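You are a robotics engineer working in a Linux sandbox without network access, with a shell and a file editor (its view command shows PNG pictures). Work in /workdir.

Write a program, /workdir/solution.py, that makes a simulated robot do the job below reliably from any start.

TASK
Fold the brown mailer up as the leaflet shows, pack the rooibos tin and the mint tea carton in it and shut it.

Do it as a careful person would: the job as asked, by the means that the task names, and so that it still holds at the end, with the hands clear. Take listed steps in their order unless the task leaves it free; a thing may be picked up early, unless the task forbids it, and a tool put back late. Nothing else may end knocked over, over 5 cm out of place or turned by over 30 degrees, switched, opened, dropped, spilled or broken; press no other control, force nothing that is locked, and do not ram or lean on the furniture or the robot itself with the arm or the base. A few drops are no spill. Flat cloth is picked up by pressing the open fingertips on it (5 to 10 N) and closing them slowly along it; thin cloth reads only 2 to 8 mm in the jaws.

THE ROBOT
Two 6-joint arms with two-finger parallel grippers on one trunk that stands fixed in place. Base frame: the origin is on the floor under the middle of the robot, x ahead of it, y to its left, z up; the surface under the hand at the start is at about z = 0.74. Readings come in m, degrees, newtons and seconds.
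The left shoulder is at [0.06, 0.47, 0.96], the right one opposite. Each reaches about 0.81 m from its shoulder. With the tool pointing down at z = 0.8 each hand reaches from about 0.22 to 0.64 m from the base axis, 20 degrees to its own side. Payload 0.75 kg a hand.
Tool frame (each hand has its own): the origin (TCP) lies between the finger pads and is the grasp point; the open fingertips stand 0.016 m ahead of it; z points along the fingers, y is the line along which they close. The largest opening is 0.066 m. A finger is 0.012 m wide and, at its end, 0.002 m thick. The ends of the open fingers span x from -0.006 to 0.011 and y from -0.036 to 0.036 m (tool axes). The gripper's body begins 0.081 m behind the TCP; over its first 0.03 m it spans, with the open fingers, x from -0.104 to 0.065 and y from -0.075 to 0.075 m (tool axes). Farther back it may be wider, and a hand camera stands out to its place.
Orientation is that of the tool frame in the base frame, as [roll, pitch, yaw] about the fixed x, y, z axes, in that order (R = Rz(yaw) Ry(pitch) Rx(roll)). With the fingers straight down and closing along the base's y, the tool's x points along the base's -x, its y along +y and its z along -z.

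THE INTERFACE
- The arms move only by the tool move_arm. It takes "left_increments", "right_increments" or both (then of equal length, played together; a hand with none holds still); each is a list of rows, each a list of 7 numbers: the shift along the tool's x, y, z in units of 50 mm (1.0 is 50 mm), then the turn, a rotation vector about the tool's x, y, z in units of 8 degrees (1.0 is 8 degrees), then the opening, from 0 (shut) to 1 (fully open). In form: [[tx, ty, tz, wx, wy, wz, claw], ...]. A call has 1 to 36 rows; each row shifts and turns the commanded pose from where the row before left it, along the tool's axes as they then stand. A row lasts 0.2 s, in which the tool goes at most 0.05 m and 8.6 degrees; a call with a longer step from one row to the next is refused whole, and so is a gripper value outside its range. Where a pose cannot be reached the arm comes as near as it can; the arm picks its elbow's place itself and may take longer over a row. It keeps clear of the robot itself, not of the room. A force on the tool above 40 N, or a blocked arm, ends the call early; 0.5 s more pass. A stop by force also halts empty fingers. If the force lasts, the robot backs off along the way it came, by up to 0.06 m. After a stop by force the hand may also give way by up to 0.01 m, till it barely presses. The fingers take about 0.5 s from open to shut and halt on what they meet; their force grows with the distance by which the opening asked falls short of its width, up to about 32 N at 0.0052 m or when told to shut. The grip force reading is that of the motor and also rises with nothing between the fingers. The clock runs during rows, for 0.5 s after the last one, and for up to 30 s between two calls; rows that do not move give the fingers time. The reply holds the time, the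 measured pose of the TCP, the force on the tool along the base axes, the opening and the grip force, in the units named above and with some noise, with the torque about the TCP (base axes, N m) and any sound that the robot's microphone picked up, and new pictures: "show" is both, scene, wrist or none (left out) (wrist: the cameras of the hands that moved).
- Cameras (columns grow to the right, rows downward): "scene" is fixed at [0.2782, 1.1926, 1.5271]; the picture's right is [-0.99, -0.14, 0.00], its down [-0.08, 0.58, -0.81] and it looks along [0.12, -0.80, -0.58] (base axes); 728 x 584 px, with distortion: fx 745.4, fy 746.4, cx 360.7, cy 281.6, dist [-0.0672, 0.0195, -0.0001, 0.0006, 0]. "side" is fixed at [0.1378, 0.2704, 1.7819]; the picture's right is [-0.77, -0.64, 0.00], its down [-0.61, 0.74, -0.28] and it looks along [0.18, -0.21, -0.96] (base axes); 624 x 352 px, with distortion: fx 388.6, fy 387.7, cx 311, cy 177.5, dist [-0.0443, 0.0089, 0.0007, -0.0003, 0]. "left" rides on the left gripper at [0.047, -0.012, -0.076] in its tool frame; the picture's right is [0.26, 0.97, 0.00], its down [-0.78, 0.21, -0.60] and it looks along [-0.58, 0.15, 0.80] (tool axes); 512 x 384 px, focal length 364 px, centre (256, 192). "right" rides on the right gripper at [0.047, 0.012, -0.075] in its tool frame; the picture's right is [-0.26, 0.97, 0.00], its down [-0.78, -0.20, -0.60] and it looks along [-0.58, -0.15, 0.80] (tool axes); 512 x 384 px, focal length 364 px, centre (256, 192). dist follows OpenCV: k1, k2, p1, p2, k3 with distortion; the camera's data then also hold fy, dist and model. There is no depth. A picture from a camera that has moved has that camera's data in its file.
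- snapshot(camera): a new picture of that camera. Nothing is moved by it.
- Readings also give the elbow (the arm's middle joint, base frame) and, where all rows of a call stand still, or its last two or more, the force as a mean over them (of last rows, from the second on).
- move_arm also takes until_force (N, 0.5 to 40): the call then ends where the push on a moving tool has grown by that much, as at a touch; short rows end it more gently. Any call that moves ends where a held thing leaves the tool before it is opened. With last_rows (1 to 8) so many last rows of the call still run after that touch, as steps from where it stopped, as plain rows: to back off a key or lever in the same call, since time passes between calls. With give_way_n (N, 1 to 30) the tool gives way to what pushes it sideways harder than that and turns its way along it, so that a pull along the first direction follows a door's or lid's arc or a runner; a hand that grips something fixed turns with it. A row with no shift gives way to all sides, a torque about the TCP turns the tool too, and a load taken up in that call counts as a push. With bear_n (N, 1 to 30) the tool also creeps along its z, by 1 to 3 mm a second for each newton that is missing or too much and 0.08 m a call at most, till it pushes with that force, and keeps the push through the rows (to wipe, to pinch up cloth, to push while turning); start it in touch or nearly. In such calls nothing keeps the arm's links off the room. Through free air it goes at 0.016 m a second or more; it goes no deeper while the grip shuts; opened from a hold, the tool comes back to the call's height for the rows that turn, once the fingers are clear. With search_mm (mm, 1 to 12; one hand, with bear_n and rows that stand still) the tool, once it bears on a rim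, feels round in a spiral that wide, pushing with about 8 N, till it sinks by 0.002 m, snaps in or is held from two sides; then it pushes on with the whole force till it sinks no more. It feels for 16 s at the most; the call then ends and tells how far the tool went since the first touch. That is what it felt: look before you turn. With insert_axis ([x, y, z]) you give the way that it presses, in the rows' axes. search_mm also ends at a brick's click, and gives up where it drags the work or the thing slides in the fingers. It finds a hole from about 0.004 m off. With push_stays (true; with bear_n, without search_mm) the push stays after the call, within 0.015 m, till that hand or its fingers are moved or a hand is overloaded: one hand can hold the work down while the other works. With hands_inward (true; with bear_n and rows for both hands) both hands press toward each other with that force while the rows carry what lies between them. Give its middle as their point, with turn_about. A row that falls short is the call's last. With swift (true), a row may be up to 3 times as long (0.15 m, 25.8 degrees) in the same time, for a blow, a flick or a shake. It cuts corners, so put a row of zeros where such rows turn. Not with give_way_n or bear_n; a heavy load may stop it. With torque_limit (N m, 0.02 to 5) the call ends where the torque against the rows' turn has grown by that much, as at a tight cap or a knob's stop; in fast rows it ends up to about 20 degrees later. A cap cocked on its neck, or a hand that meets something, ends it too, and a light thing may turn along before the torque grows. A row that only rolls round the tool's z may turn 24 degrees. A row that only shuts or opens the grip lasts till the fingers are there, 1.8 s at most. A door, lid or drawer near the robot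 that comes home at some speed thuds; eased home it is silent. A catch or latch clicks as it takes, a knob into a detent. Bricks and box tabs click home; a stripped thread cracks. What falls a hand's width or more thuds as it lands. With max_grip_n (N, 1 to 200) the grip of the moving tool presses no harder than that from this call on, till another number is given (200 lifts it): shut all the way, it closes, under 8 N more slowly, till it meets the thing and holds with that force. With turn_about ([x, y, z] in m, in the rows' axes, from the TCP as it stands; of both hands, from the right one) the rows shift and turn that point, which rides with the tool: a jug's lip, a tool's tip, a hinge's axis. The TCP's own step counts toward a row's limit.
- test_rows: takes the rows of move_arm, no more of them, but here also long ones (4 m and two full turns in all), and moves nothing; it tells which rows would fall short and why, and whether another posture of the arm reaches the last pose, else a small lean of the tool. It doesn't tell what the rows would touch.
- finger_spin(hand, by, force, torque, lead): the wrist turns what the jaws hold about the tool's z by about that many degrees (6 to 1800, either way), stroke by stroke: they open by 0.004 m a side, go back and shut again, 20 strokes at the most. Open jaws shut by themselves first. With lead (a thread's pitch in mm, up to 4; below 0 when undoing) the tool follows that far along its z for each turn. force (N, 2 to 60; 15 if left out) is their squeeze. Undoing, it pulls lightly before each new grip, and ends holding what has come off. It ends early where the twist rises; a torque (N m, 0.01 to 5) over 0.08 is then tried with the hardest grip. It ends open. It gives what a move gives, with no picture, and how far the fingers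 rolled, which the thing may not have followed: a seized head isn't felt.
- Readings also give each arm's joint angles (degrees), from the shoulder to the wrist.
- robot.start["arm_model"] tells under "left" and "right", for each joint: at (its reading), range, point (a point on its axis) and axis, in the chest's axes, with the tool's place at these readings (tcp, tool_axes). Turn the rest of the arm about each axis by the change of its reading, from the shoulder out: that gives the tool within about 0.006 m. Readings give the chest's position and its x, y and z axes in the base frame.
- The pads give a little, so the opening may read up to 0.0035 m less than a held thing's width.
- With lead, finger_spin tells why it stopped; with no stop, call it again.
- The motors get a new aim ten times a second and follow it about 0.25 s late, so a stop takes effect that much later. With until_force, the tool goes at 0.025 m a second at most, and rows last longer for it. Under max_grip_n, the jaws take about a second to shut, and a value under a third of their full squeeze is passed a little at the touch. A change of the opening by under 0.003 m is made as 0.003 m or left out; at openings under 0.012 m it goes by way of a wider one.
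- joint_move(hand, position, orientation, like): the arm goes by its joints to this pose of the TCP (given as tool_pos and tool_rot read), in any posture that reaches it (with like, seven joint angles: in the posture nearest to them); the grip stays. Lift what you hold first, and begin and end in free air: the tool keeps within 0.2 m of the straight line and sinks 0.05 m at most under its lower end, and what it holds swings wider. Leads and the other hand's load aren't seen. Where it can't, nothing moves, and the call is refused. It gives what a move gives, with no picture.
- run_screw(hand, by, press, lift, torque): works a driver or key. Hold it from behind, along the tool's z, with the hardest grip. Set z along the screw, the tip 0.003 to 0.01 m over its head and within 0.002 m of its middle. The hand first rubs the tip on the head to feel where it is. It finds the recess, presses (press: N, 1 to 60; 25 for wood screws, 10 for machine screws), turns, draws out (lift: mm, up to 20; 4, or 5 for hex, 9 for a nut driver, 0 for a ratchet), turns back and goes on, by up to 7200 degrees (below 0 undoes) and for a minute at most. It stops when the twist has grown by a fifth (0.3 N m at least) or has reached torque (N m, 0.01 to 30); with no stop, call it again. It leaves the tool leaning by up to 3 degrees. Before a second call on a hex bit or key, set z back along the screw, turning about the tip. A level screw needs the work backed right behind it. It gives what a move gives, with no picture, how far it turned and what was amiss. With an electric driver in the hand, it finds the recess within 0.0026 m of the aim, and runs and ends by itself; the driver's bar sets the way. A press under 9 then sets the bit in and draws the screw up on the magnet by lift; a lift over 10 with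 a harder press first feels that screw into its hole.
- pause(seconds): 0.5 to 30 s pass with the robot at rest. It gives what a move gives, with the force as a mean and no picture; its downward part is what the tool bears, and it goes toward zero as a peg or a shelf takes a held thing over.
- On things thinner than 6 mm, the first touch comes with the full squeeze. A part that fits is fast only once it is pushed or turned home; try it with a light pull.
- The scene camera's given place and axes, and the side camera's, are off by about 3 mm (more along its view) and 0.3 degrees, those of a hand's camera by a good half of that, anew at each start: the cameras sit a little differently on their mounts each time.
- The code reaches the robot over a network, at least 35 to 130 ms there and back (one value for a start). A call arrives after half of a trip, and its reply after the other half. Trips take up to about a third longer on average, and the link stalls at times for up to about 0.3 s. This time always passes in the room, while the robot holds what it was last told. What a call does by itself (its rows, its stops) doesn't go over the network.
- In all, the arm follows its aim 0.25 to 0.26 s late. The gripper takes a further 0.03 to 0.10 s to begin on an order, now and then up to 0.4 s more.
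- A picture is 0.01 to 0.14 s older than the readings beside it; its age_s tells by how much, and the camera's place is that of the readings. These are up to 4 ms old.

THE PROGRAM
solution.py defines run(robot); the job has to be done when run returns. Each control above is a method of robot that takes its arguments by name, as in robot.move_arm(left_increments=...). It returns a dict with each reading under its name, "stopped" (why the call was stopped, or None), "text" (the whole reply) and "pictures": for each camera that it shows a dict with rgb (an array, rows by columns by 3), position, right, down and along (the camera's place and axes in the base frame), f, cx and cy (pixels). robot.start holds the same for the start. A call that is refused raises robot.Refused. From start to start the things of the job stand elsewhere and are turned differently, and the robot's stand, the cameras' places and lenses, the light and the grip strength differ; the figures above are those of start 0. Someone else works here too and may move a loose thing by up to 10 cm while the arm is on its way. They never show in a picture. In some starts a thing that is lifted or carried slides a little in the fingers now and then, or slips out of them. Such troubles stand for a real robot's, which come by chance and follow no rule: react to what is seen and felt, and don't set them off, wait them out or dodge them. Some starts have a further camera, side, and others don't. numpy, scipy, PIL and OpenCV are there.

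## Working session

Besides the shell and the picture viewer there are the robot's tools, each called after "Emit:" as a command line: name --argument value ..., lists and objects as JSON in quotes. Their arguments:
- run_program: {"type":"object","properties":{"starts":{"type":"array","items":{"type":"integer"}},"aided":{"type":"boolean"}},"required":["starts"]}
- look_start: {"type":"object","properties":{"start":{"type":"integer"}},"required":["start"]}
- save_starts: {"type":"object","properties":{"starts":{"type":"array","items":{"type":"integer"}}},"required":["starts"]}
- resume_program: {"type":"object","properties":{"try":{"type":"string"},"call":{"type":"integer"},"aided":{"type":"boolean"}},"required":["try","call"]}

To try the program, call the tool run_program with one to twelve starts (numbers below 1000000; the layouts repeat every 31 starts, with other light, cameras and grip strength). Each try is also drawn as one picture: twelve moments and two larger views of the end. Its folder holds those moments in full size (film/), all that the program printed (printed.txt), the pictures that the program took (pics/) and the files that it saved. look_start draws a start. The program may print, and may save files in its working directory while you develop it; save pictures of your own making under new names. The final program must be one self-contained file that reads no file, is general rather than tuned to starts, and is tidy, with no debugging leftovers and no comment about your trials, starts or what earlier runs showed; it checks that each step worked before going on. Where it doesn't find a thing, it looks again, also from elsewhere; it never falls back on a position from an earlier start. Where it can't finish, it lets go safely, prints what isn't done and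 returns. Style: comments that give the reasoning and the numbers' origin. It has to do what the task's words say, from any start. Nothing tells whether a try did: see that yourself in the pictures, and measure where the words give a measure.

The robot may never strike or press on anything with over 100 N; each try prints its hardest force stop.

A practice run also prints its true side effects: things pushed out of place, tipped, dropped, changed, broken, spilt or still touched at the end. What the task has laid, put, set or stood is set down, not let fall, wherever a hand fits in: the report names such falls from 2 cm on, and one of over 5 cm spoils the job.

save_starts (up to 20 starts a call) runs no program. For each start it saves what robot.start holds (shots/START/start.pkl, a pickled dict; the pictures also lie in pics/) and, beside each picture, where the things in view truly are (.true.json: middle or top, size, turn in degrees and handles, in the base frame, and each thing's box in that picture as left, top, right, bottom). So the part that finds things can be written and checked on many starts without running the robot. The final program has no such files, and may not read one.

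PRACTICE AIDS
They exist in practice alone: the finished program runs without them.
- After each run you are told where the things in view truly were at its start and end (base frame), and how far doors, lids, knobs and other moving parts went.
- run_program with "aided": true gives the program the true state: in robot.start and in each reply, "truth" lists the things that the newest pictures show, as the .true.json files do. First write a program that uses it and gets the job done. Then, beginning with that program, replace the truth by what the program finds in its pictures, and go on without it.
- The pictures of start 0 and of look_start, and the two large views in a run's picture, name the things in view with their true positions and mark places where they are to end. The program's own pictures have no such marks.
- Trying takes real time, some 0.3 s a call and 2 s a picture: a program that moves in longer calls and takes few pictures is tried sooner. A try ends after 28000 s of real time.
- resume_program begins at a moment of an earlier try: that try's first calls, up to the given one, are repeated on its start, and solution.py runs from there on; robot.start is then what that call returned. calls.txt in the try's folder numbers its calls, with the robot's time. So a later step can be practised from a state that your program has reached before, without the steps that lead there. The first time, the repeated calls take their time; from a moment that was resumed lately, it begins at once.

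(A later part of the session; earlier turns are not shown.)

View /workdir/runs/110_start180/film.png

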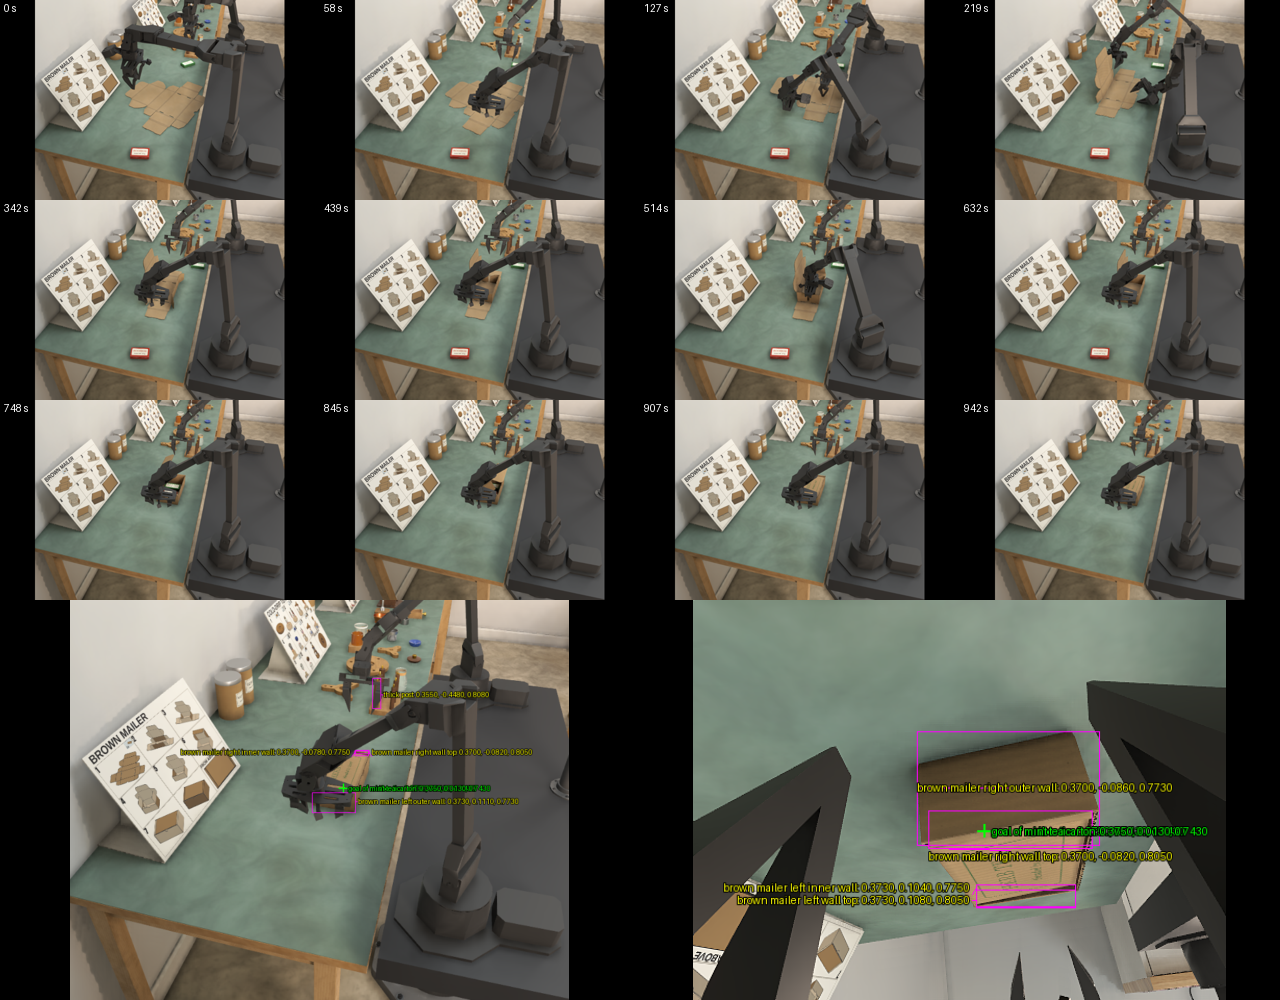

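```bash
cd /workdir && md5sum solution.py keep/final_110.py && ls runs | tail -15 && wc -l src/*.py
```

```text
ab9a41d175fcf3380b046ba79fca1995  solution.py
ab9a41d175fcf3380b046ba79fca1995  keep/final_110.py
109_start700094
109_start700095
109_start700097
110_start172
110_start173
110_start174
110_start175
110_start176
110_start177
110_start178
110_start179
110_start180
110_start181
110_start182
110_start183
   137 src/1_geometry.py
   115 src/2_arm.py
   134 src/3_card.py
   443 src/4_sight.py
   318 src/5_motion.py
   483 src/6_fold.py
   381 src/7_pack.py
    98 src/8_job.py
  2109 total
```

```bash
cd /workdir && cat src/8_job.py
```

```text
# ---------------------------------------------------------------------------------------------------
# The job
# ---------------------------------------------------------------------------------------------------

# Poses that turn every joint a good way while the camera stays on the blank: place, azimuth, lean, yaw.
SURVEY = [pose(p, tilt(*turns)) for p, *turns in (
    ((-0.04, 0.16, 0.2), 0, 0, -20), ((0.02, 0.17, 0.13), 180, 20, -10), ((-0.04, 0.14, 0.09), 0, 0, 10),
    ((0.02, 0.2, 0.1), -90, 20, -20), ((-0.01, 0.21, 0.13), 0, 0, -75), ((0.08, 0.18, 0.13), 0, 0, -125))]


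def survey(bot):
    """Find the blank, and calibrate the cameras and the arms on it. Then find the tin and the carton."""
    world = bot.world
    fixed = bot.snap(bot.fixed_cameras)
    views = fixed + bot.snap(SIDES)
    for view in views[-2:]:
        world.fit_mount(view)
    world.find_blank(fixed)
    world.look(fixed)
    middle, fitted = on_table(0.33, np.clip(world.mailer()[1, 3], -0.04, 0.04)), []
    for i, T in enumerate(SURVEY):
        bot.run(*(hand.plan().swing(hand.from_base(middle @ sided(hand.side, T)), OPEN).stay(2) for hand in bot.hands))
        if i in (0, len(SURVEY) - 1):
            fixed = bot.snap(bot.fixed_cameras)
            views += fixed
            if not world.look(fixed):  # the arms may have hidden it, or it has been moved
                world.find_blank(fixed)
                world.look(fixed)
        for view in bot.snap(SIDES):
            views.append(view)
            fitted += [view.name] * world.look([view])
    if min(map(fitted.count, SIDES)) < 3:
        raise Trouble('the blank is not seen clearly')
    world.map_table(views)
    for thing in bot.things:
        thing.pose = thing.sight([view for view in views if view.name not in SIDES])
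        if thing.pose is None:
            thing.seek()
    for thing, hand in zip(sorted(bot.things, key=lambda thing: -thing.pose[1, 3]), bot.hands):
        thing.hand = hand


def stages(bot):
    """The leaflet's steps: what is to be done, whether it is, how to do it, and the angles to expect after."""
    world, (left, right) = bot.world, bot.hands
    over = lambda angle, *hinges: lambda: min(map(world.angle, hinges)) > angle
    pair = lambda name: [f'{side} {name}' for side in SIDES]
    yield 'find the mailer', lambda: bot.things[0].hand is not None, lambda: survey(bot)
    yield 'raise the back wall', over(78, 'back'), lambda: back_wall(left), {
        'back': 86, 'left wing': 3, **dict.fromkeys(pair('back ear'), -15)}
    yield 'lift the front wall', over(20, 'front'), lambda: lift_front(left), {'front': 42, 'back': 82}
    yield 'raise the front wall', over(85, 'front'), lambda: front_wall(left), {
        'front': 86, **dict.fromkeys(pair('front ear'), -10)}
    for hand in bot.hands:
        both = [hand.hinge('front ear'), hand.hinge('back ear')]
        yield f'fold the {hand.side} ears in', over(80, *both), lambda: ears(hand), dict.fromkeys(both, 98)
    for hand in (right, left):
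        yield (f'roll the {hand.side} wall in', lambda: side_caught(hand), lambda: side_wall(hand),
               *(side_angles(hand, *angles) for angles in (CAUGHT, ROLLED, STOOD)))
    for thing in bot.things * 3:  # in rounds, since packing one thing or squaring the tray may shift the other
        yield f'pack the {thing.name}', lambda: thing.packed and placed(bot, FOR_TRAY, 1.5), lambda: pack(thing)
    yield 'fold the tuck flap', over(45, 'tuck'), lambda: crease_tuck(left), {'tuck': 61}
    for hand in bot.hands:
        wing = hand.hinge('wing')
        yield f'fold the {wing} in', over(82, wing), lambda: fold_wing(hand), {wing: 98}
    yield 'crease the lid', over(32, 'lid'), lambda: lean_lid(bot.nearer), {'lid': 42, 'tuck': 61}
    yield ('shut the lid', lambda: lid_angle(bot) > 88 and world.angle('tuck') > 72, lambda: shut_lid(bot.nearer.other),
           {'lid': 90, 'tuck': 90}, {'lid': 50, 'tuck': 65})


def attempt(bot, step, outcomes):
    """Do a step and look at what came of it. After any trouble the hands are first taken out."""
    for act in (step, bot.withdraw, bot.withdraw, bot.withdraw):
        try:
            act()
            return bot.watch(*outcomes)
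        except Trouble as trouble:
            print('trouble:', trouble)
    raise Unfinished('the hands do not get clear, or the mailer is not seen')


def run(robot):
    bot = Bot(robot)
    for what, done, step, *outcomes in stages(bot):
        try:
            for _ in range(5):
                if not done():
                    attempt(bot, step, outcomes)
            if not done():
                raise Unfinished('it has not held after five tries')
        except (Trouble, Unfinished) as reason:
            print(f'not done, with all that follows it: {what} ({reason})')
            with suppress(Trouble, Unfinished):
                bot.withdraw()
            return
    print('done: the mailer is folded, packed and shut')
```

```bash
cd /workdir && cat src/7_pack.py
```

```text
# ---------------------------------------------------------------------------------------------------
# Moving the tin and the carton
# ---------------------------------------------------------------------------------------------------

# The jaws across a thing's width, their ends 5 mm over its underside. The lean keeps the camera off the lid.
GRASP = at([0, 0, 0.005], tilt(0, 12, 180), TIP)
# From here the hand's camera has the whole thing in view.
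INSPECT = shifted(GRASP, x=0.03, z=0.09)
HALF_TURN = pose([0, 0, 0], turn(Z, 180))
# Each thing goes on its own side of the tray, with room for a finger between them and for the tuck in front.
PACKED = pose([0.004, 0.032, THICK])
# The way down into the tray and out again, under the lid's lean and over the walls, and a view into it.
INTO_TRAY = [at([x, y, z], tilt(0, lean, 180), TIP) for x, y, z, lean in
             ((-0.03, 0.14, 0.12, 28), (-0.025, 0, 0.085, 28), (-0.015, 0, 0.045, 19))]
LOOK_IN = at([-0.02, 0.01, 0.16], tilt(0, 28, 180), TIP)
# Where a hand goes to look for a thing that no camera has seen (base frame).
LOOKOUTS = [pose([x, y, TABLE + 0.17], tilt(0, 0, yaw)) for x, y, yaw in
            ((0.3, 0.3, 0), (0.42, 0.3, 160), (0.33, 0.42, 0), (0.42, 0.42, 140), (0.36, 0.3, 90), (0.36, 0.3, -90))]
# The hand's turn and the shift that draw a thing away from the robot's plate, or into the arm's reach.
FROM_PLATE, FROM_AFAR = (tilt(180, 15, 0), 0.045 * X), (tilt(0, 27, 90), -0.07 * X)
# The parts of the table that the mailer or a low part of a hand passes over: x from, x to, greatest |y|.
WORK_AREA = [(0.17, 0.61, 0.17), (0.22, 0.555, 0.255), (0.32, 0.49, 0.29), (0.32, 0.41, 0.37)]


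class Thing:
    """The tin or the carton, the hand that moves it, and where it was last seen (base frame)."""

    def __init__(self, name, bot):
        self.name, self.bot, self.width = name, bot, GOODS[name][1]
        self.pose = self.hand = None
        self.in_tray = self.packed = False

    def sight(self, views, floor=TABLE):
        """The best fit in these views, or None. A hand's camera is nearer and counts for more."""
        fits = [(overlap + 0.2 * (view.name in SIDES), T) for view in views
                for overlap, T in [self.bot.world.find_goods(view, self.name, floor)] if overlap > 0.45]
        return max(fits, key=lambda fit: fit[0])[1] if fits else None

    def follow(self, views):
        """Note it if the fixed camera has a clear view of the thing somewhere else."""
        overlap, T = (0, None) if self.in_tray or self.pose is None else self.bot.world.find_goods(views[-1], self.name)
        if overlap > 0.7 and gap(T, self.pose)[0] > 0.02:
            self.pose = T

    def seek(self):
        bot = self.bot
        for T in [None] + LOOKOUTS:
            for hand in bot.hands if T is not None else ():
                with suppress(Trouble):
                    hand.plan().swing(hand.from_base(sided(hand.side, T)), OPEN).stay(2).run()
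            self.pose = self.sight(bot.snap([*bot.fixed_cameras, *SIDES]))
            if self.pose is not None:
                return
        raise Unfinished(f'the {self.name} is nowhere to be seen')

    def approach(self, T):
        return self.hand.plan().swing(shifted(T @ INSPECT, z=0.02), OPEN).line(T @ INSPECT)

    def handle(self, T):
        """The thing's pose as its hand sees it, turned end for end if that is the easier way to take it."""
        hand, ways = self.hand, []
        for way in (hand.from_base(T), hand.from_base(T) @ HALF_TURN):
            try:
                plan = self.approach(way).line(way @ GRASP)
            except Trouble:
                continue
            room = min(self.room_to_plate(way), self.bot.room_to_card(hand, plan.q, OPEN, standing=True), 0.03)
            clear = self.bot.world.clear[cells(apply(hand.to_base(way @ GRASP), hand_points(hand.side, OPEN)))].mean()
            ways.append((room + 0.03 * clear + 1e-4 * hand.chain.room(plan.q), way))
        if not ways:
            raise Trouble(f'the {self.name} is out of reach')
        return max(ways, key=lambda way: way[0])[1]

    def room_to_plate(self, T):
        return distance_to_plate(apply(self.hand.to_base(T @ GRASP), hand_points(self.hand.side, OPEN)))

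    def draw_out(self, R, shift):
        """Slide a thing that the jaws cannot get at, with a fingertip on it."""
        hand = self.hand
        T = at(self.pose[:3, 3] + GOODS_HEIGHT * Z, R, TIP)
        on, off = hand.from_base(T), hand.from_base(shifted(T, *shift))
        plan = hand.plan().swing(shifted(off, z=0.09), 0).line(shifted(on, z=0.07))
        plan.press(on, 6).line(off, step=0.008).relax().by(z=0.07).run()
        self.pose = shifted(self.pose, *shift)

    def locate(self):
        """Bring the hand over the thing and look, until the thing is where the hand expects it.

        Returns its pose as the hand sees it. Once the tray is folded, a thing that was lost may lie in it.
        """
        hand, bot = self.hand, self.bot
        nearest = lambda T: min((hand.from_base(self.pose) @ half for half in (np.eye(4), HALF_TURN)),
                                key=lambda way: gap(way, T)[1])
        for _ in range(6):
            if self.in_tray or (self.pose is None and {'left outer', 'right outer'} <= bot.known):
                look_in(hand.plan().swing(INTO_TRAY[0], OPEN))
                if self.in_tray:
                    return nearest(PACKED)
            if self.pose is None:
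                self.seek()
            try:
                T = self.handle(self.pose)
            except Trouble:
                self.draw_out(*(FROM_AFAR if self.pose[0, 3] > 0.4 else FROM_PLATE))
                continue
            if bot.room_to_card(hand, hand.plan().swing(T @ GRASP).q, OPEN, standing=True) < 0.003:
                self.draw_out(tilt(0, 12, 180), 0.06 * np.sign(self.pose[1, 3] - bot.world.mailer()[1, 3]) * Y)
                continue
            self.approach(T).stay(2).run()
            self.pose = self.sight(bot.snap([hand.side]))
            if self.pose is not None and gap(nearest(T), T)[0] < 0.015 and gap(nearest(T), T)[1] < 20:
                if self.room_to_plate(nearest(T)) > 0.01:
                    return nearest(T)
                self.draw_out(*FROM_PLATE)
        raise Trouble(f'the {self.name} is not seen clearly')

    def take(self):
        """Grip the thing with 15 N, which does not dent the carton. Returns the pose that it was taken at."""
        hand, T = self.hand, self.locate() @ GRASP
        plan = hand.plan().line(INTO_TRAY[1], opening=self.width + 0.012) if self.in_tray else hand.plan()
        plan.line(shifted(T, z=0.03), step=0.015).stay(1).run()
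        expected, self.pose = self.pose, self.sight(self.bot.snap([hand.side]))
        if self.pose is None or gap(self.pose, expected)[0] > 0.02:
            raise Trouble(f'the {self.name} is no longer under the hand')
        plan = hand.plan().line(T, step=0.008).stay(1)
        if self.in_tray and self.bot.room_to_card(hand, plan.q, plan.opening, standing=True) < -0.004:
            raise Trouble(f'the jaws do not fit round the {self.name}')
        plan.run()
        hand.plan().stay(7, 0).run(max_grip_n=15)
        check_grip(hand, self.width - 0.005, self.width + 0.003, 'the ' + self.name)
        return T

    def carry(self, plan):
        self.pose = None
        plan.run(carrying=True)
        check_grip(self.hand, self.width - 0.005, self.width + 0.003, 'the ' + self.name)

    def set_down(self, T):
        hand = self.hand
        self.carry(hand.plan().line(shifted(T, z=0.012), step=0.012).line(T, push=-3 * Z, step=0.004))
        hand.plan().relax().stay(4, self.width + 0.007).run(max_grip_n=200)
        self.pose = hand.to_base(T @ inv(GRASP))
        hand.plan().line(shifted(T, z=0.03)).run()

    def move(self, route, goal):
        """Take the thing along the route to the goal. If that fails with it in the hand, it is put back."""
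        hand, origin = self.hand, self.take()
        try:
            way = route(hand.plan(), origin)
            self.carry(way)
            self.set_down(goal)
        except Trouble:
            if hand.width > self.width - 0.005 and hand.opening == 0:
                plan = hand.plan().relax()
                if self.pose is None:
                    reached = np.argmin([np.linalg.norm(q - hand.reading) for q, _, _ in way.steps])
                    for step in way.steps[reached::-1]:
                        plan.add(*step)
                plan.run()
                self.set_down(origin)
            raise


def footprint(T, margin):
    """The map's cells under a thing, and those within the margin of it."""
    local = apply(inv(T), np.dstack([MAP, np.full(MAP.shape[:2], TABLE)]))
    return (abs(local[..., :2]) < np.max(list(GOODS.values()), 0) / 2 + margin).all(2)


def needed_area(bot):
    """The work area, and the blank's way to it while it is flat."""
    area = np.zeros(MAP.shape[:2], np.uint8)
    for first, last, half_width in WORK_AREA:
        area[(MAP[..., 0] > first) & (MAP[..., 0] < last) & (abs(MAP[..., 1]) < half_width)] = 1
    if bot.world.angle('back') < 10:
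        for t in np.linspace(0, 1, 20):
            paint_blank(area, between(bot.world.mailer(), FOR_BACK, t), 1.04)
    return area > 0


def in_the_way(thing):
    return thing.pose is None or (needed_area(thing.bot) & footprint(thing.pose, 0.003)).any()


def clear_table(bot):
    for thing in bot.things:
        if in_the_way(thing):
            park(thing)
            bot.watch()


def park(thing):
    """Put a thing that lies in the way on a bare part of the table that is not needed: near where it is,
    and if possible within 0.5 m of the shoulder, where the hand can take it at any turn."""
    bot, hand = thing.bot, thing.hand
    thing.locate()
    if in_the_way(thing):
        free = (bot.world.bare | footprint(thing.pose, 0.025)) & ~needed_area(bot)
        free = cv2.erode(np.uint8(free), np.ones((21, 13), np.uint8)) > 0  # 105 x 65 mm
        places = MAP[free][::3]
        way, reach = (np.linalg.norm(places - p[:2], axis=1) for p in (thing.pose[:, 3], hand.chain.points[0]))
        for x, y in places[np.argsort(way + 5 * np.maximum(reach - 0.5, 0))]:
            try:
                goal = thing.handle(on_table(x, y)) @ GRASP
            except Trouble:
                continue
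            if thing.room_to_plate(goal @ inv(GRASP)) > 0.02:
                break
        else:
            raise Trouble(f'there is no room to put the {thing.name} aside')
        thing.move(lambda plan, T: plan.line(shifted(T, z=0.035)).swing(shifted(goal, z=0.035)), goal)
        hand.plan().line(goal @ inv(GRASP) @ INSPECT).run()


def look_in(plan):
    """End a plan with a look into the tray. Note what lies in it, and what of that lies in its place.

    A thing has to keep to its own half, and 8 mm from the walls that a wing or the tuck flap slides down.
    """
    hand = plan.hand
    plan.line(LOOK_IN).stay(2).run()
    views = hand.bot.snap([hand.side])
    for thing in hand.bot.things:
        T = thing.sight(views, TABLE + THICK)
        if T is not None and (abs(hand.from_base(T)[:2, 3]) < [WALL, OUTER]).all():
            x, y, _ = apply(thing.hand.from_base(T), goods_corners(thing.name)).T
            thing.pose, thing.in_tray, thing.packed = T, True, x.min() > -0.05 and -0.004 < y.min() < y.max() < 0.073
        elif thing.in_tray:
            thing.pose, thing.in_tray, thing.packed = None, False, False
    hand.plan().line(INTO_TRAY[0]).run()


def pack(thing):
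    hand, T = thing.hand, PACKED @ GRASP

    def route(plan, origin):
        plan.line(shifted(origin, z=0.01))
        if not thing.in_tray:
            plan.line(shifted(origin, z=0.035)).swing(shifted(T, -0.04, 0.23, 0.095))
            plan.line(shifted(T, -0.035, 0.1, 0.092), shifted(T, -0.012, 0, 0.092), shifted(T, -0.003, 0, 0.06))
        return plan

    square_tray(thing.bot)
    if thing.in_tray:
        look_in(hand.plan().swing(INTO_TRAY[0], OPEN))
    if not thing.packed:
        thing.move(route, T)
        thing.in_tray = True
        look_in(hand.plan().line(shifted(T, -0.012, 0, 0.09)))


# ---------------------------------------------------------------------------------------------------
# Closing
# ---------------------------------------------------------------------------------------------------

def hold_tray(hand):
    """Hold the tray down with a fingertip on each of the two things in it."""
    hand.plan().swing(INTO_TRAY[0], OPEN).line(*INTO_TRAY[1:]).run()
    hold(hand, at([-0.014, 0, THICK + GOODS_HEIGHT], tilt(0, 12, 180), TIP), 16)


def leave_tray(hand):
    return hand.plan().relax().line(*INTO_TRAY[::-1]).retire()


def crease_tuck(hand):
    """Take the tuck flap by its faces, from the side, and turn it over to 110 degrees.

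    Up there only the fixed camera has it in view, maybe edge on and before the leaflet's brown drawings.
    So it is the grip that tells whether the flap has come along; only after a slip is it searched for.
    """
    def grip(angle):
        M = panel('tuck', back=90, lid=lid_angle(hand.bot), tuck=angle)
        return at(apply(M, [TUCK + 0.032, 0.058, 0]), frame(-Y - 0.2 * M[:3, 0], x=M[:3, 0]), TIP)

    first = hand.angle('tuck')
    hold_tray(hand.other)
    hand.plan().swing(backed(grip(first), 0.075), 0.05).line(grip(first), step=0.015).stay(4, 0).run()
    check_grip(hand, 0.0008, 0.006, 'the tuck flap')
    hand.plan().line(*map(grip, np.linspace(first, 110, 15)[1:])).stay(10).run()
    check_grip(hand, 0.0008, 0.006, 'the tuck flap')
    hand.world.expect({'tuck': 61})
    hand.bot.known.add('tuck')
    hand.plan().line(*map(grip, (100, 90, 80, 70, 62))).stay(3, 0.03).back(0.125).run()
    leave_tray(hand.other).run()


# The way of the finger that sweeps a wing in: out from the wing's crease and inside the lid (mm).
WING_SWEEP = [(75, -26), (43, -24), (44, 0), (42, 19), (33, 31), (18, 39), (2, 41), (-16, 38)]


def fold_wing(hand):
    """Like an ear, at the height where the wing is widest."""
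    def place(out, inside, opening=50):
        x = WALL - 0.048 * cs(lid_angle(hand.bot))[1] + (opening / 2 - inside) / 1e3
        return at([x, WING + out / 1e3, 0.113], tilt(-90, 78, -90), TIP)

    way, (out, inside) = [place(*p) for p in WING_SWEEP], WING_SWEEP[-1]
    hold_tray(hand.other)
    plan = hand.plan().swing(shifted(way[0], y=0.015, z=0.01), 0.05).line(way[1], step=0.015).line(*way[2:], step=0.006)
    plan = pinch(plan, lambda inside, opening: place(out, inside, opening), inside)
    plan.line(place(10, 36, 60), shifted(place(75, 36, 60), z=0.01), step=0.015).run()
    leave_tray(hand.other).run()


def lean_lid(hand):
    """Crease the lid's hinge by pressing straight down on the tuck's crease; that needs no hold."""
    def place(angle, above=0.0):
        M = panel('tuck', back=90, lid=angle, tuck=hand.angle('tuck') + 4)
        return at(apply(M, [TUCK + 0.006, 0, -THICK / 2 - 0.002]) + above * Z, tilt(0, 16, 180), TIP)

    first = lid_angle(hand.bot)
    hand.bot.known.discard('tuck')  # it comes down into the view of the hands' cameras
    plan = hand.plan().swing(shifted(place(first, 0.025), y=0.16), OPEN).line(place(first, 0.014))
    plan.line(*map(place, np.linspace(first, 40, 8)), push=-3.5 * Z, step=0.008)
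    plan.line(*map(place, np.linspace(40, 71, 7)), push=-3 * Z, step=0.008).stay(20)
    for angle, force in ((60, 2), (50, 1), (41, 0)):
        plan.line(place(angle), push=-force * Z, step=0.012)
    plan.line(place(38, 0.02), step=0.012).by(y=0.16, z=0.01).run()


# An open finger behind the back wall, which takes the push that curls the tuck under.
BACKSTOP = at([0.064, 0, 0.038], turn(X, -40) @ tilt(0, -15, 0), TIP)
# Angles of the lid and the tuck that bring the tuck's edge down just inside the front wall.
CLOSING = np.array([(42, 62), (43, 80), (45, 96), (49, 108), (54, 113), (61, 113), (68, 111)], float)


def corner_grip(lid, tuck):
    """The jaws astride the tuck's crease, a finger 30 mm down the tuck and one 20 mm down the lid: pose,
    opening, and the force that holds both creases (0.17 N m at 115 degrees, 0.24 N m at 70)."""
    on_lid, on_tuck = (panel(name, back=90, lid=lid, tuck=tuck) for name in ('lid', 'tuck'))
    p, q = apply(on_tuck, [TUCK + 0.03, 0, -THICK / 2]), apply(on_lid, [TUCK - 0.02, 0, -THICK / 2])
    curl, length = max(0.17 * (tuck - 60) / 55 / 0.03, 0), TUCK - LID
    lower = (np.clip(0.24 * (lid - 35) / 35, 0, 0.26) - curl * (0.03 + length * cs(tuck)[0])) / (length - 0.02)
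    R = frame(np.cross(Y, q - p), x=Y) @ turn(Y, -np.interp(lid + tuck, [104, 150], [15, 5]))
    return at((p + q) / 2 + 0.008 * Y, R, TIP), np.linalg.norm(p - q), curl * on_tuck[:3, 2] + lower * on_lid[:3, 2]


def lid_press(angle, lean):
    return at(apply(panel('lid', back=90, lid=angle), [TUCK - 0.02, 0, -THICK / 2]), tilt(0, lean, -90), pad(1, 0.05))


def curl_tuck(hand):
    """Curl the tuck under and steer it in behind the front wall."""
    bot, backer, way = hand.bot, hand.other, CLOSING.copy()
    way[0] = lid_angle(bot), hand.angle('tuck')
    T, opening, _ = corner_grip(*way[0])
    bot.run(hand.plan().swing(shifted(T, y=0.14, z=0.04), opening).line(shifted(T, z=0.04), shifted(T, z=0.012)),
            backer.plan().swing(shifted(BACKSTOP, 0.025, 0.12, 0.03), OPEN))
    bot.run(hand.plan().line(T, step=0.008),
            backer.plan().line(shifted(BACKSTOP, 0.012, 0.01), BACKSTOP, step=0.01))
    correction = np.zeros(3)
    for i in range(len(way) - 1):
        plan, backing = hand.plan(), backer.plan()
        for t in quarters(i, i + 1):
            T, opening, force = corner_grip(*blend(way, t))
            plan.line(shifted(T, *correction), opening=opening, push=0.7 * force)
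            backing.line(BACKSTOP, push=-np.clip(0.7 * force[0], 1, 4) * X)
        bot.run(plan.stay(1), backing)
        # The arm is soft and the creases' force is known only roughly, so what it lags by is added.
        correction = np.clip(correction + 0.7 * (apply(T, TIP) - apply(hand.now, TIP)) * [1, 0, 1], -0.02, 0.02)
    bot.run(hand.plan().line(lid_press(71, 35), lid_press(74, 20), opening=0.05, push=-3 * Z, step=0.006),
            backer.plan().relax())


def shut_lid(hand):
    """Press the lid home. It stays down by more than 70 degrees only if the tuck is in already."""
    bot, backer = hand.bot, hand.other
    curl = lid_angle(bot) < 70
    if curl:
        curl_tuck(hand)
    else:
        hand.plan().swing(shifted(lid_press(74, 20), z=0.05), 0.05).line(lid_press(74, 20)).run()
    plan = hand.plan()
    for angle, lean, force in ((78, 15, 4), (82, 10, 5), (86, 8, 6), (90, 8, 7), (92, 8, 10)):
        plan.line(lid_press(angle, lean), push=-force * Z, step=0.006)
    plan.stay(15).relax().by(z=0.05, step=0.01).run()
    if curl:
        backer.plan().line(shifted(BACKSTOP, 0.012, 0.01), shifted(BACKSTOP, 0.025, 0.12, 0.03)).run()
```

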